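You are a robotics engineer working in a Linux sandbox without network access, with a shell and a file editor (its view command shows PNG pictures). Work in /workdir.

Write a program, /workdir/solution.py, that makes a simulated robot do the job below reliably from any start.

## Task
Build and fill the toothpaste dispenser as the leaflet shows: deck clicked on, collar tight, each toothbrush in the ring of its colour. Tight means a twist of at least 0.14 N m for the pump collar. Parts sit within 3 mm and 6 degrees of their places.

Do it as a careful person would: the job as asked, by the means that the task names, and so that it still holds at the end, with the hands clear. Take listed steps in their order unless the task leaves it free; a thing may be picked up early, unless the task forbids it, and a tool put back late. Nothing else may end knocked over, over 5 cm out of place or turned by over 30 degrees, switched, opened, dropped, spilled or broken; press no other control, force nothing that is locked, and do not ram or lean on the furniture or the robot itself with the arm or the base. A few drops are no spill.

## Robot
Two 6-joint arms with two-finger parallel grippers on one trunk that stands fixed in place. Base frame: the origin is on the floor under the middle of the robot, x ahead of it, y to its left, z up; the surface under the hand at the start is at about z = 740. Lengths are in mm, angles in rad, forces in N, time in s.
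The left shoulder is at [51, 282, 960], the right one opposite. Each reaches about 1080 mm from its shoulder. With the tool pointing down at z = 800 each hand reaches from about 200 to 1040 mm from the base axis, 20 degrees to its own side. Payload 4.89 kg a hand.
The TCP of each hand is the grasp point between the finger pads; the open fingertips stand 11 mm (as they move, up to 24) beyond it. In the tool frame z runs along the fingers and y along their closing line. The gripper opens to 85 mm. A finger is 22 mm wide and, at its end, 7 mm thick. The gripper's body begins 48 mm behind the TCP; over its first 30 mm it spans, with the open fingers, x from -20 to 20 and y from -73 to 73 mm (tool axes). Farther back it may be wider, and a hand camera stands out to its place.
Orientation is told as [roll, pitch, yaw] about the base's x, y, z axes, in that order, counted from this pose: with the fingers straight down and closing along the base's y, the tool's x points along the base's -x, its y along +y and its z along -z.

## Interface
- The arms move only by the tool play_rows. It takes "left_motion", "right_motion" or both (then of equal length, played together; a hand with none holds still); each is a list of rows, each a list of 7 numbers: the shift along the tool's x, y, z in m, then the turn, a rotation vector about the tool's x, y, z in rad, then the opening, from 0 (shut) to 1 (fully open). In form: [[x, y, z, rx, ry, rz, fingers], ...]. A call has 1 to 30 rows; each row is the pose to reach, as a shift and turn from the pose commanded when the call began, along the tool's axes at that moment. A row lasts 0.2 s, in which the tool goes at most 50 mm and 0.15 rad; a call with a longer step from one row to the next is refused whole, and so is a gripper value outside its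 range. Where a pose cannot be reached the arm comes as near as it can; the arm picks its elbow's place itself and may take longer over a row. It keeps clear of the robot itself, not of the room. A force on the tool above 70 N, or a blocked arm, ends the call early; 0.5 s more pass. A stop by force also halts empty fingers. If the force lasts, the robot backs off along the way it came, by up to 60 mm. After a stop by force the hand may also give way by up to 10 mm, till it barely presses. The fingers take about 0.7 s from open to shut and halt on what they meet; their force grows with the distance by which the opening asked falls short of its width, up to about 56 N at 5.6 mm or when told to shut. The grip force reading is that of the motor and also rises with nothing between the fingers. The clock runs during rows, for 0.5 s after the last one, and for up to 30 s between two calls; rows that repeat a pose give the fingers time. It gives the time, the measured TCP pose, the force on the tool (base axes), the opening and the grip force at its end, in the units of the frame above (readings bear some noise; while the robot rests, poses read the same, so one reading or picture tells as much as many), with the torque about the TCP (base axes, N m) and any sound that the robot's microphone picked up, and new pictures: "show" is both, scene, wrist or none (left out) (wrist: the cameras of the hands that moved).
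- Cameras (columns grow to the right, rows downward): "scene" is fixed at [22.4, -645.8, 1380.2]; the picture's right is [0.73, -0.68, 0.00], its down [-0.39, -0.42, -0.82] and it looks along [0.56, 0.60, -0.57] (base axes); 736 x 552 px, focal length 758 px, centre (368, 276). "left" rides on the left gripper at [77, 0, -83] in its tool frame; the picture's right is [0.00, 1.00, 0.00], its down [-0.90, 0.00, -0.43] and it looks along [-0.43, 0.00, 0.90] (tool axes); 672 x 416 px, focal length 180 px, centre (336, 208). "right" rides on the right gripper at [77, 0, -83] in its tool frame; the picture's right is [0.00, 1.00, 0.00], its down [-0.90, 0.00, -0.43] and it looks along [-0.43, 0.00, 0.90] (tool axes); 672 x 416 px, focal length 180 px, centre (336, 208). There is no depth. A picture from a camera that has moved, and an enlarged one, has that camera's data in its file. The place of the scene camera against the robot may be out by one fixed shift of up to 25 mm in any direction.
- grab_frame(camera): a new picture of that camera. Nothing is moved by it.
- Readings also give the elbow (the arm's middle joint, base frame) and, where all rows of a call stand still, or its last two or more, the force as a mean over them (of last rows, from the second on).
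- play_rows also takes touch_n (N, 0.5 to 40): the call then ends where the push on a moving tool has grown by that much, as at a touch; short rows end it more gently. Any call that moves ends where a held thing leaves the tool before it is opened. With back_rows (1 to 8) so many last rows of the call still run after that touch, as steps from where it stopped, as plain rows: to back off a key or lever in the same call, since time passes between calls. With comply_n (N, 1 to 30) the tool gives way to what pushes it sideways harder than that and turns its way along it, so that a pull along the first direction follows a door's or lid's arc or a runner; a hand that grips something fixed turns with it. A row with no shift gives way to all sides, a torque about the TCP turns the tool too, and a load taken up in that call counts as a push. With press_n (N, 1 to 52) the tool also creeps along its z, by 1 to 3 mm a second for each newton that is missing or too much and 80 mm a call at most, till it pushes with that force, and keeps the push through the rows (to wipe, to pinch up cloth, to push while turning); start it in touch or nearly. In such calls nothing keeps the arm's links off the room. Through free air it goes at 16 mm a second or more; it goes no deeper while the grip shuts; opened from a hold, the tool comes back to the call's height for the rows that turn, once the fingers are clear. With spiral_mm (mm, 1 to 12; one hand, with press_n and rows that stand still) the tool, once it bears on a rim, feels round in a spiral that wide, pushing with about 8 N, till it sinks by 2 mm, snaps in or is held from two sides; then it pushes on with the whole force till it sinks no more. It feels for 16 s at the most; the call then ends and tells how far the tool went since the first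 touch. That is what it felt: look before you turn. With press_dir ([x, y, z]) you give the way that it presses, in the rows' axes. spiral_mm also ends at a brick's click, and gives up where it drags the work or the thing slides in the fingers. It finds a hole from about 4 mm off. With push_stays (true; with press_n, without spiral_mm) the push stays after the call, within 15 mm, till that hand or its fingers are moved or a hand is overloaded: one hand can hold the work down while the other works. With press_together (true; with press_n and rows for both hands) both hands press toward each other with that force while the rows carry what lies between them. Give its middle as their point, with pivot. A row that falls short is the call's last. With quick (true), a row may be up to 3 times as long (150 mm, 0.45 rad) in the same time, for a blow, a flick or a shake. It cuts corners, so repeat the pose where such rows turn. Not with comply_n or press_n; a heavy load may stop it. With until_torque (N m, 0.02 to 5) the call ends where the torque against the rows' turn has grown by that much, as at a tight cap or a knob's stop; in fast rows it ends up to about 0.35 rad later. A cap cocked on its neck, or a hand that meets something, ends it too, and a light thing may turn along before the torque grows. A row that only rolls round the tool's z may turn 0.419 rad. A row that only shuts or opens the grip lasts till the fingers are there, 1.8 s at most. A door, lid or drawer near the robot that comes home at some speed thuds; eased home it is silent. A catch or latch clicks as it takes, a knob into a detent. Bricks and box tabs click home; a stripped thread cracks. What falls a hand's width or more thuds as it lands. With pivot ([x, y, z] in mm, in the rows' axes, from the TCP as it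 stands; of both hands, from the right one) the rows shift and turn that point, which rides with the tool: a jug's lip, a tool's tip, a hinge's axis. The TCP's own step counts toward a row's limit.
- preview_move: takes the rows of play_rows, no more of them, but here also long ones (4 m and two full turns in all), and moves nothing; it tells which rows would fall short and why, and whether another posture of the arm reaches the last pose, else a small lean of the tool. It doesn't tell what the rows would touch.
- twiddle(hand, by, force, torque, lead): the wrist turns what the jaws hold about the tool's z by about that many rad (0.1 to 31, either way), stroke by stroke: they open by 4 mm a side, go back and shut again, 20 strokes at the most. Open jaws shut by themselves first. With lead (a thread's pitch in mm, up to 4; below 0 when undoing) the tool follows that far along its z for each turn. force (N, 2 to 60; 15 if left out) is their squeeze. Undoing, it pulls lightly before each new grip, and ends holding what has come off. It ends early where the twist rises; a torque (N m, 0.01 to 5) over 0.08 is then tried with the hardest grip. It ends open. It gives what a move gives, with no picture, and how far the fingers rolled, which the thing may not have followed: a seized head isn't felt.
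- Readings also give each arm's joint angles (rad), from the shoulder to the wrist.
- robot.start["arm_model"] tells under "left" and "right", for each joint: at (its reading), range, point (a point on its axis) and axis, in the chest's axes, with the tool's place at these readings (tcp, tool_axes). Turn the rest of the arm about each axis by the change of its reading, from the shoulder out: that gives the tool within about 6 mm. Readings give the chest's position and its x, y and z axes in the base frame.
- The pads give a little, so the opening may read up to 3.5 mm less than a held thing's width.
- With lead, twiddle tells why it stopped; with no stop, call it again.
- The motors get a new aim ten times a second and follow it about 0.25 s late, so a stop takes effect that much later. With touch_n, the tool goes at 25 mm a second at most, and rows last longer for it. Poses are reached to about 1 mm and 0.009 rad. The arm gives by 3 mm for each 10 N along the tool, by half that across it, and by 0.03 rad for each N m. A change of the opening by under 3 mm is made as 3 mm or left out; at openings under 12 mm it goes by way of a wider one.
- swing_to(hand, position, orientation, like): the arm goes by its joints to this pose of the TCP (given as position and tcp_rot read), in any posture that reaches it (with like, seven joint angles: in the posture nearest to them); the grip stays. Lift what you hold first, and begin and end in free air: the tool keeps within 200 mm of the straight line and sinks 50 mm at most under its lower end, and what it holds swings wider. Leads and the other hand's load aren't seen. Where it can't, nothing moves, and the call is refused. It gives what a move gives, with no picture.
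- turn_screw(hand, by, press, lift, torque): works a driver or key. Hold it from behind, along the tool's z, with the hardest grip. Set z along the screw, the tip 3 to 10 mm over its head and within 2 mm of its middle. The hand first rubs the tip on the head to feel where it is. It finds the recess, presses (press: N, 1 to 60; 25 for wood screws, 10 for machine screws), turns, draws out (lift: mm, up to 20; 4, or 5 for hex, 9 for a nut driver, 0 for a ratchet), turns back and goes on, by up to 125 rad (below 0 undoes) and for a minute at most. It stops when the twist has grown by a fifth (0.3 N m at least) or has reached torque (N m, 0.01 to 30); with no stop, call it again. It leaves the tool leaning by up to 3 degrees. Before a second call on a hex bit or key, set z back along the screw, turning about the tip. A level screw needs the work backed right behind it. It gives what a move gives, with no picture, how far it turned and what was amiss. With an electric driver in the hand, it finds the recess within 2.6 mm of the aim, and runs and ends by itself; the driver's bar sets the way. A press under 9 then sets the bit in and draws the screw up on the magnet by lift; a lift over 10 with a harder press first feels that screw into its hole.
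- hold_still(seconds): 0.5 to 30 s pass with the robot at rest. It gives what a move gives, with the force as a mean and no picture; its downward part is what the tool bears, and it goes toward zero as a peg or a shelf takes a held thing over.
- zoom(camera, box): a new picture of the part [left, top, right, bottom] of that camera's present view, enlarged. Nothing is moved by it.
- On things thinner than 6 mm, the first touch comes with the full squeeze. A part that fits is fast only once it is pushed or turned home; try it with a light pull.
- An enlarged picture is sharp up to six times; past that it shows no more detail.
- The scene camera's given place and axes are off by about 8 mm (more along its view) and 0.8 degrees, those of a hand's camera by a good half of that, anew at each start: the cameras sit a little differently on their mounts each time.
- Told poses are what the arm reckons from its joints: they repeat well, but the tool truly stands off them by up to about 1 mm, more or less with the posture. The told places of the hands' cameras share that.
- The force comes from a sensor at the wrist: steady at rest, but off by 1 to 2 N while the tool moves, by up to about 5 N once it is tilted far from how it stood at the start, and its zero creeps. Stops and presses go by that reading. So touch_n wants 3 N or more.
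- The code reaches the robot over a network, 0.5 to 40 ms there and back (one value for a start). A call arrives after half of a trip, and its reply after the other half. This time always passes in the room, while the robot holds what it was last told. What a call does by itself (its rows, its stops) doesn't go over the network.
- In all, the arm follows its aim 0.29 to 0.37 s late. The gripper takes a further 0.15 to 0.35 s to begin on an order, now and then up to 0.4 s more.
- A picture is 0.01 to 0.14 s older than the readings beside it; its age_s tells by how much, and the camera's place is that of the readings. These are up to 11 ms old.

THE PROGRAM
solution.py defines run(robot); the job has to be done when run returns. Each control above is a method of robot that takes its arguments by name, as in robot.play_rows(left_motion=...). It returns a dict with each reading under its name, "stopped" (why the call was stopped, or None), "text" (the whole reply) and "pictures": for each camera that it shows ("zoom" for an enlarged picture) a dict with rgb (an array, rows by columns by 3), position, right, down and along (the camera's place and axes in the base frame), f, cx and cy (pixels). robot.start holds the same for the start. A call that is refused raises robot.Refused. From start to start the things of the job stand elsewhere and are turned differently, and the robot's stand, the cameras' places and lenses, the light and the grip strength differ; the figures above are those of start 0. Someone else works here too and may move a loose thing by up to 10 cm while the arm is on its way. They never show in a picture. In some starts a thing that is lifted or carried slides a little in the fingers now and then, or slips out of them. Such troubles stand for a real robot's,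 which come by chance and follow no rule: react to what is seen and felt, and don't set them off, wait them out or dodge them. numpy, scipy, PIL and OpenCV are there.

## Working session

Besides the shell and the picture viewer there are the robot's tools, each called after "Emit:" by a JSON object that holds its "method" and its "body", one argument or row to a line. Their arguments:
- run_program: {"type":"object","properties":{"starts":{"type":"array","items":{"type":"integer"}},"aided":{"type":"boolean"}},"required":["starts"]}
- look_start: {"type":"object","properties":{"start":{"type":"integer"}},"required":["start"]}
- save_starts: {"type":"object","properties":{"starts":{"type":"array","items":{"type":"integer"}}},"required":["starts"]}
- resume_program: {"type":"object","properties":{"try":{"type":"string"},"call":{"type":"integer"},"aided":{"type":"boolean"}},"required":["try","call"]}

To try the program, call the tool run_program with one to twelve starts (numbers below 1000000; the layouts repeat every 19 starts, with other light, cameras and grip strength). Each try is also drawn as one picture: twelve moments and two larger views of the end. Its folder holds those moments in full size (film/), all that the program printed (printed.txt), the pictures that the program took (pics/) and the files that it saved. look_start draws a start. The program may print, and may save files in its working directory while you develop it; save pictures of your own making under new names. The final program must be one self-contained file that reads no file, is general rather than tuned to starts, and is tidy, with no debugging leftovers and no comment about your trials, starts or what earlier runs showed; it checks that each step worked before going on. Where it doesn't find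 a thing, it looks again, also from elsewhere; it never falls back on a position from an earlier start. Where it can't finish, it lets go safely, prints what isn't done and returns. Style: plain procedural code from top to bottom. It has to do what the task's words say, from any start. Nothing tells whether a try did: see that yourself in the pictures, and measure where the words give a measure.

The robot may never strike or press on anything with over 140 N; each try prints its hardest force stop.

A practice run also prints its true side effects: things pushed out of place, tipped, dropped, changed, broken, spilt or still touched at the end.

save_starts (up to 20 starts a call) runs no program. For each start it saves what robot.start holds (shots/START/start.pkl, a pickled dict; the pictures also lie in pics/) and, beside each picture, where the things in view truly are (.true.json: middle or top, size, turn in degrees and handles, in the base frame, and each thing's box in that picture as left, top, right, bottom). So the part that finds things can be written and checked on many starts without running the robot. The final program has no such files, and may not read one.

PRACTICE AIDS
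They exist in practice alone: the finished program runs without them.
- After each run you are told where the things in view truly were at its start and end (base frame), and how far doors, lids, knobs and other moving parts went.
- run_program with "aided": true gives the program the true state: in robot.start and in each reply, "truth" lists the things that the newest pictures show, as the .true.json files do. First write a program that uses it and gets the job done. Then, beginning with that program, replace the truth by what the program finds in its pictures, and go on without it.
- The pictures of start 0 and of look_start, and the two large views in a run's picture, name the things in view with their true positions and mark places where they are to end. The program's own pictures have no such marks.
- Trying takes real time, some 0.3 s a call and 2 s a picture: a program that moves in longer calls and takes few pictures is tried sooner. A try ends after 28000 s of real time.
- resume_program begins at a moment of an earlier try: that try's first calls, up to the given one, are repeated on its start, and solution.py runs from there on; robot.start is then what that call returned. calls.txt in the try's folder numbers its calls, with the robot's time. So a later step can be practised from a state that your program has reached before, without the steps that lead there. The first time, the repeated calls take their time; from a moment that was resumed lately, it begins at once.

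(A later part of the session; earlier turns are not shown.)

```bash
cd /workdir && cat src/45_detect.py src/50_arm.py
```

```text
# ---------------------------------------------------------------- finding things by colour and shape

# log(red / green) and log(blue / green), with the deck's grey as neutral
TINTS = {"plain": [(0, 0), (0.06, -0.07)], "pale": [(-0.14, -0.01), (-0.06, -0.06)],
         "room": [(0.09, -0.19), (0.14, -0.3)],
         "table": [(0.15, -0.13), (0.21, -0.23)], "wood": [(0.26, -0.36), (0.3, -0.44)],
         "yellow": [(0.27, -0.62), (0.3, -1.2)], "red": [(0.5, -0.22), (1, -0.1)],
         "green": [(-0.03, -0.5), (-0.5, -0.7)], "blue": [(0.06, 0.24), (-0.25, 0.55)],
         "teal": [(-0.28, -0.14), (-0.7, -0.15)], "azure": [(-0.28, 0.17), (-0.55, 0.29)]}
COLOURS = [*TINTS, "covered"]
COVERED = len(TINTS)
MIXTURES = {"any": dict.fromkeys(TINTS, 1), "plain": {"plain": 1, "room": 0.6, "pale": 0.4},
            "pale": {"pale": 1, "plain": 0.4, "teal": 0.4}, "label": {"teal": 1, "pale": 0.7, "plain": 0.4},
            "paper": {**dict.fromkeys(TINTS, 0.5), "plain": 1, "table": 0.1}}
COMPASS = lathe([(1, 0)], corners=12)[1, :, :2].astype(np.float32)


@functools.cache
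def likeness(colour):
    return np.array([MIXTURES.get(colour, {colour: 1}).get(seen, 0) for seen in COLOURS], np.float32)


def colour_labels(view, grey):
    """The colour of each pixel, given the camera's picture of grey. Until that is known, all counts as plain."""
    if grey is None:
        return np.zeros(view["rgb"].shape[:2], np.uint8)
    levels = np.log(view["rgb"] / grey.astype(np.float32) + 6)
    red, blue = levels[..., 0] - levels[..., 1], levels[..., 2] - levels[..., 1]
    distances = [np.minimum(*[(red - u) ** 2 + (blue - v) ** 2 for u, v in pair]) for pair in TINTS.values()]
    labels = np.argmin(distances, axis=0).astype(np.uint8)
    for model, pose in view["bodies"]:
        labels[silhouette(view, model, pose)] = COVERED
    return labels


def silhouette(view, model, pose):
    mask = np.zeros(view["rgb"].shape[:2], np.uint8)
    for face in np.clip(project(view, apply(pose, model["faces"])), -9999, 9999).round().astype(np.int32):
        cv2.fillConvexPoly(mask, face, 1)
    return cv2.dilate(mask, np.ones((5, 5))) > 0


def labels_at(labels, pixels):
    """The labels at pixel positions; outside the picture all counts as covered."""
    height, width = labels.shape
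    columns, rows = np.moveaxis(np.rint(np.clip(pixels, -1, (width, height))).astype(np.int32), -1, 0)
    within = (columns >= 0) & (columns < width) & (rows >= 0) & (rows < height)
    return np.where(within, labels.take(rows * width + columns, mode="clip"), COVERED)


def table_limits(views):
    """The nearest and the farthest corner of the table top, as far as the views show it."""
    xs, ys = np.arange(150, 1400, 5.0), np.arange(-1100, 1100, 5.0)
    grid = np.stack(np.meshgrid(xs, ys, [TABLE]), axis=-1)[:, :, 0]
    labels = np.array([labels_at(view["labels"], project(view, grid)) for view in views])
    bare = (labels == COLOURS.index("table")).sum(0) > 0.4 * (labels != COVERED).sum(0)
    return np.transpose([values[bare.sum(k) > 0.3 * bare.sum(k).max()][[0, -1]] for k, values in enumerate((xs, ys))])


def inside(limits, points):
    """How far points lie within the edges of the table."""
    return np.minimum(points[..., :2] - limits[0], limits[1] - points[..., :2]).min(-1)


def unexplained(view, known, table):
    """The view's labels without what the known things and the room around the table account for."""
    labels = view["labels"].copy()
    for model, pose in known:
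        own = np.max([likeness(colour) for colour in set(model["colours"]) - {"any"}], axis=0) > 0
        labels[silhouette(view, model, pose) & own[labels]] = COVERED
    rows, columns = np.nonzero(labels <= COLOURS.index("room"))
    beyond = inside(table, onto_plane(view, np.c_[columns, rows], TABLE)) < 3
    labels[rows[beyond], columns[beyond]] = COVERED
    return labels


def colour_scores(model, poses, views, labels):
    """For each pose, how well the views show the model's colours there and other colours around it."""
    chosen = np.flatnonzero(model["dot_colours"] != "any")[:180000 // len(poses)]
    wanted = np.array([likeness(colour) for colour in model["dot_colours"][chosen]])
    foreign = np.r_[1 - wanted.max(0)[:-1], 0.7]
    dots = np.r_[model["dots"][chosen], model["extremes"]] @ poses[:, :3, :3].transpose(0, 2, 1) + poses[:, None, :3, 3]
    hits, around, seen = np.zeros((3, len(poses)))
    for view, label in zip(views, labels):
        pixels = project(view, dots).astype(np.float32)
        shown, pixels = labels_at(label, pixels[:, :len(chosen)]), pixels[:, len(chosen):]
        weight = (shown != COVERED).mean(1)
        scale = view["f"] / np.maximum((dots[:, 0] - view["eye"]) @ view["axes"][:, 2], 50)
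        halo = np.take_along_axis(pixels, (pixels @ COMPASS.T).argmax(1)[:, :, None], axis=1) + 7 * scale[:, None, None] * COMPASS
        halo = np.concatenate(np.linspace(halo, np.roll(halo, 1, axis=1), 4, endpoint=False), axis=1)
        hits += wanted[np.arange(len(chosen)), shown].mean(1)
        around += weight * foreign[labels_at(label, halo)].mean(1)
        seen += weight
    return hits / (seen + 0.25) * (0.3 + 0.7 * around / (seen + 1e-6))


def turned(poses, middle, angles, steps):
    """Poses turned about the vertical through a middle point and moved over the table."""
    motions = np.tile(np.eye(4), (len(poses), 1, 1))
    motions[:, :3, :3] = Rotation.from_rotvec(np.outer(angles, UP)).as_matrix()
    pivots = poses[:, :3, :3] @ middle + poses[:, :3, 3]
    motions[:, :3, 3] = pivots + steps * (1, 1, 0) - (motions[:, :3, :3] @ pivots[:, :, None])[:, :, 0]
    return motions @ poses


def coloured_spots(colour, height, views, labels, random):
    """Places at a height where the views show a colour, with small patches not crowded out by large ones."""
    spots = [np.zeros((0, 3))]
    for view, label in zip(views, labels):
        _, patches, stats, _ = cv2.connectedComponentsWithStats(cv2.erode((label == colour).astype(np.uint8), None))
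        pixels = np.argwhere(patches > 0)
        share = stats[patches[patches > 0], 4] ** -0.5
        spots.append(onto_plane(view, pixels[random.random(len(pixels)) < share, ::-1], height))
    spots = np.concatenate(spots)
    shown = np.array([labels_at(label, project(view, spots)) for view, label in zip(views, labels)])
    return random.permutation(spots[(shown == COLOURS.index("table")).sum(0) <= 0.5 * (shown != COVERED).sum(0)])


def likely_poses(model, attitude, views, labels):
    """A few distinct poses, in one attitude and height, at which the colours suit a model."""
    random, middle, colours = np.random.default_rng(0), model["middle"], list(model["dot_colours"])
    main = likeness(max(sorted(set(colours) - {"any"}), key=colours.count)).argmax()
    spots = coloured_spots(main, apply(attitude, middle)[2], views, labels, random)
    if not len(spots):
        return []
    poses = turned(np.tile(attitude, (2000, 1, 1)), middle, random.uniform(0, 2 * np.pi, 2000),
                   np.resize(spots, (2000, 3)) - apply(attitude, middle))
    size = np.ptp(model["corners"], axis=0).max()
    for reach in (1, 0.8, 0.6, 0.4, 0.25, 0.15, 0.1, 0):
        scores, best = colour_scores(model, poses, views, labels), []
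        if model is MODELS["leaflet"]:
            # it stands facing its reader
            scores[poses[:, 0, 1] < 0.5] = 0
        while len(best) < 16 and scores.max() > 0.12:
            best.append((scores.max(), poses[scores.argmax()]))
            apart = (poses - best[-1][1])[:, :3] @ np.c_[model["corners"], np.ones(8)].T
            scores[np.linalg.norm(apart, axis=1).max(1) < 0.2 * size + 8] = 0
            scores[np.linalg.norm(apart.mean(2), axis=1) < 0.5 * size] *= 0.94
        if not best or reach == 0:
            return [pose for score, pose in best[:10] if score > 0.75 * best[0][0]]
        noise = random.normal(size=(len(best) * 30, 3)) * reach
        noise[::30] = 0
        poses = turned(np.repeat([pose for _, pose in best], 30, axis=0), middle, 0.3 * noise[:, 2], (4 + size / 15) * noise)


def detect(model, guesses, attitudes, views, known, table):
    """The best supported pose of a thing, near a guess or anywhere in one of the attitudes, and its support (0 to 1)."""
    labels = [unexplained(view, known, table) for view in views]

    def best_of(poses, tries):
        fits = [fit(model, pose, views, known, STANDING, tries=tries) for pose in poses]
        return max(((pose, found * colour_scores(model, pose[None], views, labels)[0]) for pose, found in fits),
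                   key=lambda result: result[1])

    rough = [pose for attitude in attitudes for pose in likely_poses(model, attitude, views, labels)]
    if rough:
        pose, _ = best_of([best_of(rough, 2)[0]], 10)
        guesses = [*guesses, *turned(np.tile(pose, (8, 1, 1)), model["middle"] * UP, np.arange(8) * np.pi / 4, np.zeros(3))]
    return best_of([best_of(guesses, 2)[0]], 6) if guesses else (None, 0.0)


def facing(name, pose, views):
    """The pose of a thing, turned so that its bristles, if it has any, are where the views show them."""
    def bristles(option):
        return sum(likeness("plain")[labels_at(view["labels"], project(view, apply(option, BRISTLE_TIPS)))].sum() for view in views)

    return max((pose, pose @ turn("z", 180)), key=bristles) if name in BRUSHES else pose


# ---------------------------------------------------------------- the arms and their grippers

UPPER_ARM, FOREARM, WRIST_ASIDE, WRIST_LINK, HAND_LENGTH = 425.0, 392.0, 134.0, 100.0, 242.0
OPEN = 85.0
BOWL = np.unique(lathe([(0, -65), (32, -56), (56, -32), (65, 0)], corners=10).reshape(-1, 3), axis=0)


def shoulder(hand):
    return np.array([60.0, 420.0 * SIDE[hand], 960.0])


def joints(hand, tool):
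    """The six joint angles for a tool pose, elbow up, or None if it is out of reach."""
    side, pointing = SIDE[hand], tool[:3, 2]
    wrist = tool[:3, 3] - HAND_LENGTH * pointing - shoulder(hand)
    if wrist[0] < 150 or np.hypot(*wrist[:2]) < 220 or pointing[2] > -0.45:
        return None
    bearing = np.arctan2(wrist[1], wrist[0]) + side * np.arcsin(WRIST_ASIDE / np.hypot(*wrist[:2]))
    outward, aside = turn("z", np.degrees(bearing))[:3, :2].T
    link = unit(np.cross(pointing, aside))
    end = wrist - WRIST_LINK * link
    out, up = end @ outward, end[2]
    stretch = (out ** 2 + up ** 2 - UPPER_ARM ** 2 - FOREARM ** 2) / (2 * UPPER_ARM * FOREARM)
    roll = side * np.arctan2(np.cross(link, tool[:3, 0]) @ pointing, -link @ tool[:3, 0])
    if stretch > 0.97 or abs(roll) > 3.02:
        return None
    elbow = np.arccos(stretch)
    lift = np.arctan2(out, up) - np.arctan2(FOREARM * np.sin(elbow), UPPER_ARM + FOREARM * stretch)
    return np.array([bearing, lift, elbow, np.arctan2(link @ outward, link[2]), np.arccos(-side * pointing @ aside), roll])


def posture(hand, angles):
    """The tool pose for the joint angles, and the arm's line from the elbow to the wrist."""
    side = SIDE[hand]
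    bearing, lift, elbow, pitch, swing, roll = angles
    outward, aside = turn("z", np.degrees(bearing))[:3, :2].T
    upper, fore, link = (outward * np.sin(a) + UP * np.cos(a) for a in (lift, lift + elbow, pitch))
    pointing = -side * np.cos(swing) * aside + np.sin(swing) * np.cross(aside, link)
    across = np.cross(pointing, link) * np.sin(side * roll) - link * np.cos(roll)
    chain = shoulder(hand) + np.cumsum([UPPER_ARM * upper, FOREARM * fore, -side * WRIST_ASIDE * aside,
                                        WRIST_LINK * link], axis=0)
    tool = shift(*(chain[-1] + HAND_LENGTH * pointing))
    tool[:3, :3] = np.c_[across, np.cross(pointing, across), pointing]
    return tool, chain


def fingertip(opening):
    """How far the fingertips stand beyond the TCP."""
    return np.sqrt(57.15 ** 2 - (opening / 2 - 5.5) ** 2) - 32.5


def gripper_boxes(opening):
    half, tip = opening / 2, fingertip(opening)
    finger = [(11, half, half + 7, tip - 38, tip), (11, half + 7, half + 14, tip - 38, tip - 6),
              (16, half, half + 15, tip - 60, tip - 36), (16, half + 15, half + 32, tip - 60, tip - 43),
              (20, 8, 55 + 18 * opening / OPEN, -90, tip - 60)]
    body = [(-20, 20, -42, 42, -98, -48), (-40, 40, -40, 40, -200, -96), (-54, -30, -17, 17, -122, -78),
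            (40, 66, -14, 14, -142, -110), (64, 100, -16, 16, -120, -80)]
    return [(-x, x, *sorted((side * y0, side * y1)), z0, z1) for x, y0, y1, z0, z1 in finger for side in (-1, 1)] + body


@functools.cache
def gripper_model(opening):
    """What a wrist camera sees of its own gripper, a little enlarged."""
    return mesh([("black", box(*np.add(limits, [-1.5, 1.5, -0.7, 0.7, 0, 1.5]))) for limits in gripper_boxes(opening)[:11]])


@functools.cache
def gripper_dots(opening):
    dots = []
    for limits in np.reshape(gripper_boxes(opening), (-1, 3, 2)):
        spacing = 4 if limits[2, 1] > -30 else 9
        lines = [np.linspace(low, high, int((high - low) / spacing) + 2) for low, high in limits]
        grid = np.stack(np.meshgrid(*lines), axis=-1).reshape(-1, 3)
        dots.append(grid[np.isclose(grid[:, :, None], limits).any((1, 2))])
    return np.concatenate(dots)


def arm_dots(hand, angles):
    """Dots on the underside of the forearm and the wrist."""
    chain = posture(hand, angles)[1]
    middles = np.concatenate([np.linspace(a, b, 8) for a, b in itertools.pairwise(chain)])
    return (middles[:, None] + BOWL).reshape(-1, 3)


def tool_pose(job, hand):
    pose = shift(*job["reading"][hand + "_position"])
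    pose[:3, :3] = Rotation.from_euler("xyz", job["reading"][hand + "_tcp_rot"]).as_matrix()
    return pose @ DOWN


def line(start, end, pace=40.0):
    """Poses along the straight way between two poses, at most pace apart."""
    step = np.r_[end[:3, 3] - start[:3, 3], rotation_vector(end @ inverse(start))]
    count = int(max(np.linalg.norm(step[:3]) / pace, np.linalg.norm(step[3:]) / 0.13)) + 1
    return [nudged(start, step * k / count, start[:3, 3]) for k in range(1, count + 1)]


def lag(job, hand):
    return np.linalg.norm((tool_pose(job, hand) - job["aim"][hand])[:3, 3])


def play(job, hand, poses, **options):
    """Sends a hand through the poses, one a row. Tells whether it came to the end."""
    for first in range(0, len(poses), 22):
        batch = poses[first:first + 22]
        steps = [inverse(job["aim"][hand]) @ pose for pose in batch]
        rows = [np.r_[step[:3, 3] / 1000, rotation_vector(step), job["opening"][hand] / OPEN].tolist() for step in steps]
        job["reading"], job["aim"][hand] = job["robot"].play_rows(**{hand + "_motion": rows}, **options), batch[-1]
        heard(job, hand)  # DEBUG
        job["clicked"] |= any(sound in job["reading"]["text"] for sound in ("snap", "click"))
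        if job["reading"]["stopped"]:
            job["aim"][hand] = tool_pose(job, hand)
            return False
    if lag(job, hand) > 2 and "press_n" not in options:
        job["reading"] = job["robot"].hold_still(seconds=0.8)
    if (short := lag(job, hand)) > 2:
        note(job, "   lag", hand, (tool_pose(job, hand) - job["aim"][hand])[:3, 3])  # DEBUG
        job["aim"][hand] = tool_pose(job, hand)
    return short < 12


def move(job, hand, goal, pace=40.0, **options):
    return play(job, hand, line(job["aim"][hand], goal, pace) + [goal], **options)


def rise(job, hand, height, pace=20.0):
    return move(job, hand, shift(z=height) @ job["aim"][hand], pace)


def set_fingers(job, hand, opening):
    """Opens or shuts the fingers. Gives the opening that they then read."""
    job["opening"][hand] = float(np.clip(opening, 0, OPEN))
    play(job, hand, [job["aim"][hand]] * 3)
    return job["reading"][hand + "_gripper_width"]


def settle(job, hand, goal, spot, tolerance=0.25):
    """Goes to a pose and trims it until a spot that rides with the tool is where it should be."""
    move(job, hand, goal, 10)
    for extra in (0, 0, 0.05, 0.1, 0.15):
        tool = tool_pose(job, hand)
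        miss = np.r_[apply(goal, spot) - apply(tool, spot), rotation_vector(goal @ inverse(tool))]
        if np.abs(miss * (1, 1, 1, 40, 40, 80)).max() < tolerance + extra or np.linalg.norm(miss) > 4:
            return
        play(job, hand, [nudged(job["aim"][hand], 0.7 * miss, apply(tool, spot))] * 2)
```

```bash
cd /workdir && cat src/60_plan.py
```

```text
# ---------------------------------------------------------------- room to move

MAP_CORNER = np.array([100.0, -1050.0])
MAP_SIZE = np.array([1250, 1950])
MARGINS = (1, 3, 7, 14)
HOVER = 55.0
CRUISE = 95.0
LOOKOUT = 1070.0
RELEASE = 7.0
HOME_DEPTH = 38.0
PARKED = {hand: shift(300, 430 * SIDE[hand], 1130) @ DOWN for hand in HANDS}


def map_cells(points):
    return np.clip(np.rint(points[..., :2] - MAP_CORNER), 0, MAP_SIZE - 1).astype(np.int32)


def height_maps(job, *without):
    """The height of what stands on the table, mm by mm, once for each margin around the things."""
    faces = np.concatenate([apply(pose, MODELS[name]["faces"]) for name, pose in job["poses"].items() if name not in without]
                           or [np.zeros((0, 3, 3))])
    tops, cells = faces[:, :, 2].max(1), map_cells(faces)
    heights = np.full(MAP_SIZE[::-1], TABLE, np.float32)
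    for k in np.argsort(tops):
        cv2.fillConvexPoly(heights, cells[k], max(float(tops[k]), TABLE))
    maps = []
    for margin in range(1, MARGINS[-1] + 1):
        heights = cv2.dilate(heights, cv2.getStructuringElement((cv2.MORPH_RECT, cv2.MORPH_CROSS)[margin % 2], (3, 3)))
        if margin in MARGINS:
            maps.append(heights)
    return np.dstack(maps)


def headroom(maps, points):
    """How far the points stay above everything, for each margin."""
    cells = map_cells(points)
    return (points[:, 2:] - maps[cells[:, 1], cells[:, 0]]).min(0)


def stance_cost(maps, hand, tool, openings):
    """How awkward and how cramped a tool pose is; infinite if it cannot be taken."""
    angles = joints(hand, tool)
    if angles is None or abs(angles[5]) > 2.95:
        return np.inf
    dots = np.concatenate([arm_dots(hand, angles), *[apply(tool, gripper_dots(round(width))) for width in openings]])
    cramped = (np.inf, 4, 1.2, 0.3, 0)[(headroom(maps, dots) > 1).sum()]
    return cramped + (angle_between(tool[:3, 2], -UP) / 30) ** 2 + 6 * max(0.65 - angles[2], 0) + 0.1 * abs(angles[5])


def raised(hand, tool, height):
    """The tool pose lifted to at least a height, and drawn back if it is out of reach there."""
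    lifted = shift(z=max(height - tool[2, 3], 0)) @ tool
    back = unit((shoulder(hand) - tool[:3, 3]) * (1, 1, 0))
    options = (shift(*(back * distance)) @ lifted for distance in range(0, 400, 10))
    return next((pose for pose in options if joints(hand, pose) is not None), None)


def swing(hand, start, end):
    """Poses along the way on which all joints turn evenly."""
    first, last = joints(hand, start), joints(hand, end)
    rough = [posture(hand, angles)[0] for angles in np.linspace(first, last, 5)]
    count = 4 * max(len(line(a, b)) for a, b in itertools.pairwise(rough))
    shares = np.r_[0.4, np.arange(1, count), count - 0.4, count] / count
    return [posture(hand, first + share * (last - first))[0] for share in shares]


def route(job, hand, goal):
    """Poses that lead up, across and down to the goal, clear of everything, or None."""
    name, grip = job["held"][hand] or (None, None)
    maps, start = height_maps(job, name), job["aim"][hand]
    dots = gripper_dots(round(job["opening"][hand]))
    if name:
        dots = np.r_[dots, apply(grip, MODELS[name]["dots"])]

    def room(tool):
        angles = joints(hand, tool)
        return np.full(len(MARGINS), -np.inf) if angles is None else headroom(maps, np.r_[apply(tool, dots), arm_dots(hand, angles)])

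    hanging = max(-(dots @ tool[2, :3]).min() for tool in (start, goal))
    for height in np.arange(max(min(start[2, 3], goal[2, 3]), TABLE + CRUISE + hanging), 1250, 20):
        a, b = raised(hand, start, height), raised(hand, goal, height)
        if a is None or b is None or joints(hand, goal) is None:
            return None
        up, across, down = line(start, a, 25), swing(hand, a, b), line(b, goal, 25)
        if (all(room(tool)[-1] > 15 for tool in [a] + across)
                and all(room(tool)[-1] > 10 for p, q in itertools.pairwise(across) for tool in line(p, q, 15)[:-1])
                and all(room(tool)[0] >= min(room(end)[0] - 1, 0) for end, leg in ((start, up), (goal, down)) for tool in leg)):
            return up + across + down
    return None


def parked(job, hand):
    return np.linalg.norm((job["aim"][hand] - PARKED[hand])[:3, 3]) < 15


def hand_at_work(job):
    return min(HANDS, key=lambda hand: parked(job, hand))


def travel(job, hand, goal):
    """Parks the other arm and brings this one to the goal. Tells whether it got there."""
    other = OTHER[hand]
    if goal is None or not (goal is PARKED[hand] or parked(job, other) or travel(job, other, PARKED[other])):
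        return False
    poses = route(job, hand, goal)
    if poses is None or not play(job, hand, poses + [goal] * 2):
        note(job, "   TRAVEL FAILED", hand, poses is None, six(goal))  # DEBUG
        return False
    return job["aim"][hand] is goal or move(job, hand, goal, 10)


# ---------------------------------------------------------------- where parts are held and where they go

def grasps(spot, width, depth, yaws, leans, drop=0.0, cost=0.0, flips=(0, 180)):
    """Ways to hold a part about a spot, with the fingertips depth beyond it.

    At yaw 0 the fingers close along the part's y. The part is let go drop short of its seat.
    """
    return [{"tool": shift(*spot) @ turn("z", yaw) @ turn("y", lean) @ DOWN @ turn("z", flip) @ shift(z=depth - fingertip(width)),
             "width": width, "drop": drop, "cost": cost}
            for yaw in yaws for lean in leans for flip in flips]


LEANS = (0, -12, 12, -25, 25)
ALL_ROUND = range(0, 180, 30)
STEEP = (-55, -45, -35, 35, 45, 55)
GRASPS = {
    "pump": (grasps((0, 0, 50), 32, 10, (0, 90), LEANS, drop=12)
             + grasps((0, 0, 74), 24, 7, ALL_ROUND, (*LEANS, -45, 45), drop=12, cost=4)),
    "brush rest": (grasps((0, 0, 43), 6, 11, (90,), LEANS) + grasps((0, 0, 45), 6, 4, (90,), STEEP, cost=1)
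                   + grasps((0, 0, 43), 22, 11, (0,), (*LEANS, -38, 38), cost=2)),
    "paddle": grasps((0, 0, 52), 52, 7, (90,), LEANS, drop=17) + grasps((0, 0, 36), 52, -9.8, (90,), (-45, 45), drop=25, cost=8),
    "drawer": (grasps((0, -48, 15), 14, 8, (90,), (0,), drop=8, flips=(180,))
               + grasps((0, -46, 15), 14, 7, (90,), (10, 20), drop=30, cost=2, flips=(180,))
               + grasps((0, -39.6, 20), 20.8, 8, (0,), (0,), drop=44, cost=3)),
    "deck": grasps((-3, 13, 26), 6, 6.5, (0,), (0,)),
    "collar": (grasps((0, 0, 9), 38, 6, ALL_ROUND, (0,), drop=5)
               + grasps((0, 0, 12), 38, 3, ALL_ROUND, (*LEANS[1:], -45, 45), drop=5, cost=2)),
    "soap holder": grasps((0, 0, 12), 62, 6, (90,), (0,), drop=2) + grasps((0, 0, 12), 62, 5, (90,), LEANS[1:3], drop=3, cost=2),
    "soap": grasps((0, 0, 16), 38, 6, (0,), (0,), drop=3.5) + grasps((0, 0, 16), 52, 6, (90,), (0,), drop=3.5),
    "tube": grasps((0, 0, 50), 35, 7, (90,), STEEP),
    **dict.fromkeys(BEAKERS, grasps((0, 0, 72), 54, 10, ALL_ROUND, LEANS) + grasps((0, 0, 66), 53.5, 8, (90,), STEEP)),
    **dict.fromkeys(BRUSHES, grasps((0, 0, 171), 12, 11, (90,), (*LEANS, -38, 38))
                    + grasps((0, -4.5, 171), 14, 11, (0,), LEANS, drop=6, cost=4)
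                    + grasps((0, 0, 168), 12, -6.5, (90,), (-45, 45), drop=8, cost=8)
                    + grasps((0, -4.5, 168), 14, -6.5, (-20, -10, 0, 10, 20), (-45, 45), drop=8, cost=8)),
}

# spots by which a part that lies awkwardly can be shifted: the axes to close along, the width and the depths
SPANS = {
    "pump": [*[((0, 0, z), "xy", 32, (8, 2, -5)) for z in (14, 38)], ((0, 0, 72), "o", 24, (6, 2))],
    "brush rest": [((0, 0, 36), "x", 6, (8, 0)), ((0, 0, 36), "y", 22, (6,)),
                   *[((x, 0, 7.5), axes, width, (5, 0)) for x in (-34, 34) for axes, width in (("y", 28), ("z", 15))]],
    "paddle": [((0, 0, 28.5), "x", 52, (0.9, -16)), ((0, 0, 28.5), "z", 57, (0.9, -14)), ((0, 0, 28.5), "y", 4.4, (-14,))],
    "drawer": [((0, 0, 15), "x", 56, (8, -4)), ((0, -44, 15), "x", 14, (8,)), ((0, 0, 15), "z", 30, (-12, -22))],
    "deck": [((x, 13, 26), "y", 6, (6, 2)) for x in (-25, -3, 20)],
    "collar": [((0, 0, 8.5), "o", 38, (6, 3)), ((0, 0, 8.5), "x", 38, (-2,)), ((0, 0, 8.5), "z", 17, (0, -10))],
    "soap holder": [((0, 0, 8), "x", 62, (5, -2)), ((0, 0, 8), "y", 50, (5, -2)), ((0, 0, 8), "z", 16, (-10,))],
    "soap": [((0, 0, 12), axes, width, (7, 2)) for axes, width in (("x", 52), ("y", 38), ("z", 24))],
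    "tube": [((0, 0, 50), "x", 35, (7,)), ((0, 0, 40), "o", 33, (7, 4)), ((0, 0, 95), "x", 42, (6,)), ((0, 0, 11), "o", 12, (6,))],
    **dict.fromkeys(BEAKERS, [((0, 0, 66), "o", 53.5, (8,)), ((0, 0, 14), "o", 46, (8,)), ((0, 16, 39), "z", 78, (10,))]),
    **dict.fromkeys(BRUSHES, [((0, 0, z), "o", width, (3.5, -4.5)) for z, width in ((14, 11), (40, 11), (65, 11), (100, 13), (143, 6))]),
}
CLOSINGS = {"x": [turn("z", 90)], "y": [np.eye(4)], "z": [turn("x", 90)], "o": [turn("z", yaw) for yaw in range(0, 180, 15)]}

# where the fingertips push a part home
PUSHES = {
    "pump": grasps((0, 0, 82), 12, 0, ALL_ROUND, (0,)) + grasps((0, 0, 82), 12, -1.5, ALL_ROUND, (-12, 12), cost=2),
    "paddle": grasps((0, 0, 57), 0, 0, (90,), (0,)) + grasps((0, 0, 57), 0, -0.4, (90,), (-12, 12), cost=2),
    "drawer": grasps((0, -61, 15), 0, 3, (90,), (0,)) + grasps((0, -57, 15), 0, 3, (0,), (0,), cost=1),
    "deck": grasps((-3, 13, 32), 0, 0, (90,), (0,)),
}

# where the fingers close round a part, once or twice, to square it in its seat, and how much wider they come
PINCHES = {"tube": [(grasps((0, 0, 152), 1.2, 5, (0,), LEANS[:3]), 48)],
           "soap": [(grasps((0, 0, 18), width, 4.5, (yaw,), (0,)), 10) for width, yaw in ((52, 90), (38, 0))],
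           **dict.fromkeys(BRUSHES, [(grasps((0, -4.5, 175), 12.6, 7, (0,), LEANS), 12)])}
CASE_WALLS = grasps((0, -61, 55), 4, 7, (0,), LEANS) + grasps((50, 61, 55), 4, 7, (0,), LEANS) + grasps((116, 0, 55), 4, 7, (90,), LEANS)


@functools.cache
def spare_grasps(name):
    """Grasps from all sides in which both pads meet a part and nothing else of the gripper does."""
    found = []
    for spot, axes, width, depths in SPANS[name]:
        limits = np.reshape(gripper_boxes(width + 5), (-1, 1, 3, 2))
        for closing, depth in itertools.product([closing for axis in axes for closing in CLOSINGS[axis]], depths):
            cost = 8 - depth / 4 + np.linalg.norm(spot - MODELS[name]["middle"]) / 20
            for grasp in grasps((0, 0, 0), width, depth, (0,), range(0, 360, 15), cost=cost):
                tool = shift(*spot) @ closing @ grasp["tool"]
                dots = apply(inverse(tool), MODELS[name]["dots"])
                between = dots[(np.abs(dots[:, 0]) < 11) & (dots[:, 2] < fingertip(width) - 1), 1]
                if (len(between) and np.ptp(between) > width - 2
                        and not ((dots > limits[..., 0]) & (dots < limits[..., 1])).all(2).any()):
                    found.append({**grasp, "tool": tool})
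    return found


def seat_on(parent, spot, depth, yaws, way=UP, snug=0, nose=(0, 0, 0)):
    """A part's place on its parent.

    The part is free depth along the way out, and a tight fit for the last snug mm. Its nose enters first.
    """
    return {"parent": parent, "poses": [shift(*spot) @ turn("z", yaw) for yaw in yaws], "depth": depth,
            "way": np.array(way), "snug": snug, "nose": nose}


def resting_place(pose, depth):
    return {**seat_on(None, None, depth, (), snug=5), "poses": [pose]}


ANY_TURN = range(0, 360, 15)
SEATS = {
    "pump": seat_on("case", (-76, -22, 4), 18, (0, 90, 180, 270), snug=14),
    "brush rest": seat_on("case", (-45, 40, 4), 8, (0, 180)),
    "paddle": seat_on("case", (-76, -56.05, 4), 58, (0,)),
    "drawer": seat_on("case", (60, -31, 4), 64, (0,), (0, -1, 0), nose=(0, 32, 15)),
    "deck": seat_on("case", (0, 0, 56), 30, (0,), snug=3, nose=(-76, -22, 0)),
    "collar": seat_on("pump", (0, 0, 64), 18, ANY_TURN, snug=7),
    "soap holder": seat_on("deck", (2, -28, DECK_TOP), 6, (0, 180)),
    "soap": seat_on("soap holder", (0, 0, 4), 12, (0, 180)),
    **{name: seat_on("deck", (84, y, DECK_TOP), 7, ANY_TURN) for name, y in zip(BEAKERS, (31, -31))},
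    "tube": seat_on("pump", (0, 0, 59.5), 23, (0, 180), snug=4),
    **{name: seat_on("deck", (x, RING_Y, -49), 61, (0,), snug=4) for name, x in RING_X.items()},
}


def seat_poses(job, seat):
    """The poses in which a part is in a seat, and the way out of it."""
    parent = job["poses"].get(seat["parent"], np.eye(4))
    if seat["parent"] == "pump":
        parent = shift(*apply(parent, (0, 0, 80))) @ turn("z", heading(job["poses"]["case"])) @ shift(z=-80)
    return [parent @ pose for pose in seat["poses"]], parent[:3, :3] @ seat["way"]


def nearest(poses, pose):
    return max(poses, key=lambda other: np.sum(other[:3, :3] * pose[:3, :3]))


def offset(name, a, b):
    """How far apart two poses of a part are, in mm and in degrees."""
    middle = MODELS[name]["middle"]
    turned = angle_between(a[:3, 2], b[:3, 2]) if name in ROUND else np.degrees(np.linalg.norm(rotation_vector(inverse(a) @ b)))
    return np.linalg.norm(apply(a, middle) - apply(b, middle)), turned


def ways_to_take(job, maps, pose, options):
    """Each hand and grasp that can take a part from a pose, with its cost and the opening to come with."""
    found = []
    for hand, grasp in itertools.product(HANDS, options):
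        tool = pose @ grasp["tool"]
        if joints(hand, shift(z=HOVER) @ tool) is None:
            continue
        cost, opening = min((stance_cost(maps, hand, tool, (opening, grasp["width"])) + extra, opening)
                            for spare, extra in ((22, 0), (13, 0.5), (7, 1.5))
                            for opening in [min(grasp["width"] + spare, OPEN)])
        if cost < np.inf:
            crossing = max(-SIDE[hand] * tool[1, 3], 0) / 150
            doubt = sum(1.5 + 3 * (plan["grasp"] is grasp) for plan in job["failed"] if plan["hand"] == hand)
            found.append({"hand": hand, "grasp": grasp, "opening": opening, "cost": cost + grasp["cost"] + crossing + doubt})
    return sorted(found, key=lambda plan: plan["cost"])


def best_transfer(job, maps, takes, seat):
    """The cheapest of the ways to take a part that also brings it into a seat, or None."""
    (targets, way), best = seat_poses(job, seat), None
    for take, target in itertools.product(takes, targets):
        if best and take["cost"] >= best["cost"]:
            break
        hand, grasp = take["hand"], take["grasp"]
        tool = target @ grasp["tool"]
        before = shift(*(way * (seat["depth"] + 4))) @ tool
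        if joints(hand, shift(z=35) @ before) is None or stance_cost(maps, hand, before, (grasp["width"],)) == np.inf:
            continue
        cost = take["cost"] + stance_cost(maps, hand, shift(*(way * grasp["drop"])) @ tool, (grasp["width"], grasp["width"] + RELEASE))
        if cost < (best["cost"] if best else np.inf):
            best = {**take, "seat": seat, "target": target, "cost": cost}
    return best


def direct_transfer(job, maps, name, pose):
    return best_transfer(job, maps, ways_to_take(job, maps, pose, GRASPS[name]), SEATS[name])


def floor_plan(case):
    """Dots on the table under the case, and in front of it where the drawer and the fingers pass."""
    areas = [itertools.product(range(-120, 121, 5), range(-65, 66, 5), [0]), itertools.product(range(22, 99, 4), range(-160, -64, 4), [0])]
    return apply(case, list(itertools.chain(*areas)))


def case_site(job):
    """The pose nearest to its present one in which the case leaves room for the drawer, within reach."""
    case, maps = job["poses"]["case"], height_maps(job, "case", *(set(SEATS) - set(BRUSHES)))
    plan = floor_plan(np.eye(4))
    before = shift(y=-70, z=35) @ SEATS["drawer"]["poses"][0] @ GRASPS["drawer"][0]["tool"]
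    moves = itertools.product(range(-96, 97, 6), range(-96, 97, 6), range(-24, 25, 4))
    for x, y, yaw in sorted(moves, key=lambda step: np.linalg.norm(np.multiply(step, (1, 1, 2)))):
        moved = any((x, y, yaw))
        site = case @ shift(x, y) @ turn("z", yaw) if moved else case
        dots = apply(site, plan)
        if (headroom(maps, dots)[int(moved)] > -2 and inside(job["table"], dots).min() > 0
                and min(stance_cost(maps, hand, site @ before, (14,)) for hand in HANDS) < 2 - 0.5 * moved):
            return site
    return case


def free_space(maps, table, areas):
    """How far each place is from the table's edge, from the things on it and from areas that are to stay clear."""
    free = cv2.rectangle(np.zeros(maps.shape[:2], np.uint8), *map_cells(table + [[12], [-12]]), 1, -1)
    free[maps[:, :, -1] > TABLE + 0.5] = 0
    for area in areas:
        cv2.fillConvexPoly(free, cv2.convexHull(map_cells(area)), 0)
    return cv2.distanceTransform(free, cv2.DIST_L2, 3)


def free_spots(job, space, name, attitude):
    """A few poses on the bare table for a part in a given attitude and turn, the nearest first."""
    spots = np.stack(np.meshgrid(*[np.arange(*limits, 15) for limits in job["table"].T], [0]), axis=-1).reshape(-1, 3)
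    middle = apply(attitude, MODELS[name]["middle"]) * (1, 1, 0)
    corners = apply(attitude, MODELS[name]["extremes"]) - middle
    hull = corners[cv2.convexHull(corners[:, :2].astype(np.float32), returnPoints=False)[:, 0]]
    outline = np.concatenate([*np.linspace(hull, np.roll(hull, 1, axis=0), 25), *np.linspace(0, hull, 8)])
    room = np.min([space[tuple(map_cells(spots + point).T[::-1])] for point in outline], axis=0)
    detour = sum(np.linalg.norm((spots - job["poses"][other][:3, 3])[:, :2], axis=1) for other in (name, "case"))
    cost, poses = np.where(room > 6, detour - 4 * np.minimum(room, 35), np.inf), []
    while cost.min() < np.inf and len(poses) < 7:
        spot = spots[cost.argmin()]
        cost[np.linalg.norm(spots - spot, axis=1) < 110] = np.inf
        poses.append(shift(*(spot - middle)) @ attitude)
    return poses


def stopovers(job, space, name, attitudes):
    """Seats in which a part can be put down for the time being, on the table or in its block, and their costs."""
    found = [(resting_place(pose, 5), 1 + rank / 2) for attitude in attitudes for yaw in range(0, 360, 45)
             for rank, pose in enumerate(free_spots(job, space, name, turn("z", yaw) @ attitude))]
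    if name in job["homes"]:
        found += [(resting_place(job["homes"][name] @ turn("z", yaw), HOME_DEPTH), 1)
                  for yaw in range(0, 360, 30 if name in BRUSHES else 180)]
    return found


def best_stopover(job, name, *clear):
    """The first move on the cheapest way by which a part gets to its seat after being put down elsewhere, or None.

    If there are areas to clear, any place outside them will do. So does any free place for a part that leans on something.
    """
    maps, pose = height_maps(job, name), job["poses"][name]
    space = free_space(maps, job["table"], [floor_plan(job["poses"]["case"]), *clear])
    options, stable = GRASPS[name] + spare_grasps(name), ATTITUDES[name] + FALLEN[name]
    takes = ways_to_take(job, maps, pose, options)
    diagonal = [{"hand": hand, "grasp": grasp} for hand in HANDS for grasp in options
                if abs(grasp["tool"][:3, 1]).max() > 0.96 and abs(grasp["tool"][:3, 2]).max() < 0.72]
    leaning = [] if tilted_like(pose, [np.eye(4), *stable]) else [lying(name, inverse(ground_plan(pose)) @ pose, 3)]
    for attitudes, holds in ((ATTITUDES[name], takes), (stable, takes + diagonal), (leaning, takes)):
        if not (takes and (stops := stopovers(job, space, name, attitudes))):
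            continue
        costs = np.array([[stance_cost(maps, hold["hand"], seat["poses"][0] @ hold["grasp"]["tool"], (hold["grasp"]["width"] + RELEASE,))
                           + hold["grasp"]["cost"] + extra for hold in holds] for seat, extra in stops])
        lasts = [direct_transfer(job, maps, name, seat["poses"][0]) for seat, _ in stops]
        onward = np.array([[last["cost"] if last else 100 if clear or attitudes is leaning else np.inf] for last in lasts])
        for _ in range(3):
            onward = np.minimum(onward, (costs + (costs + onward).min(0)).min(1, keepdims=True))
        totals = (costs + onward)[:, :len(takes)] + [take["cost"] for take in takes]
        if totals.min() < np.inf:
            stop, take = np.unravel_index(totals.argmin(), totals.shape)
            return {**takes[take], "seat": stops[stop][0], "target": stops[stop][0]["poses"][0]}
    return None
```

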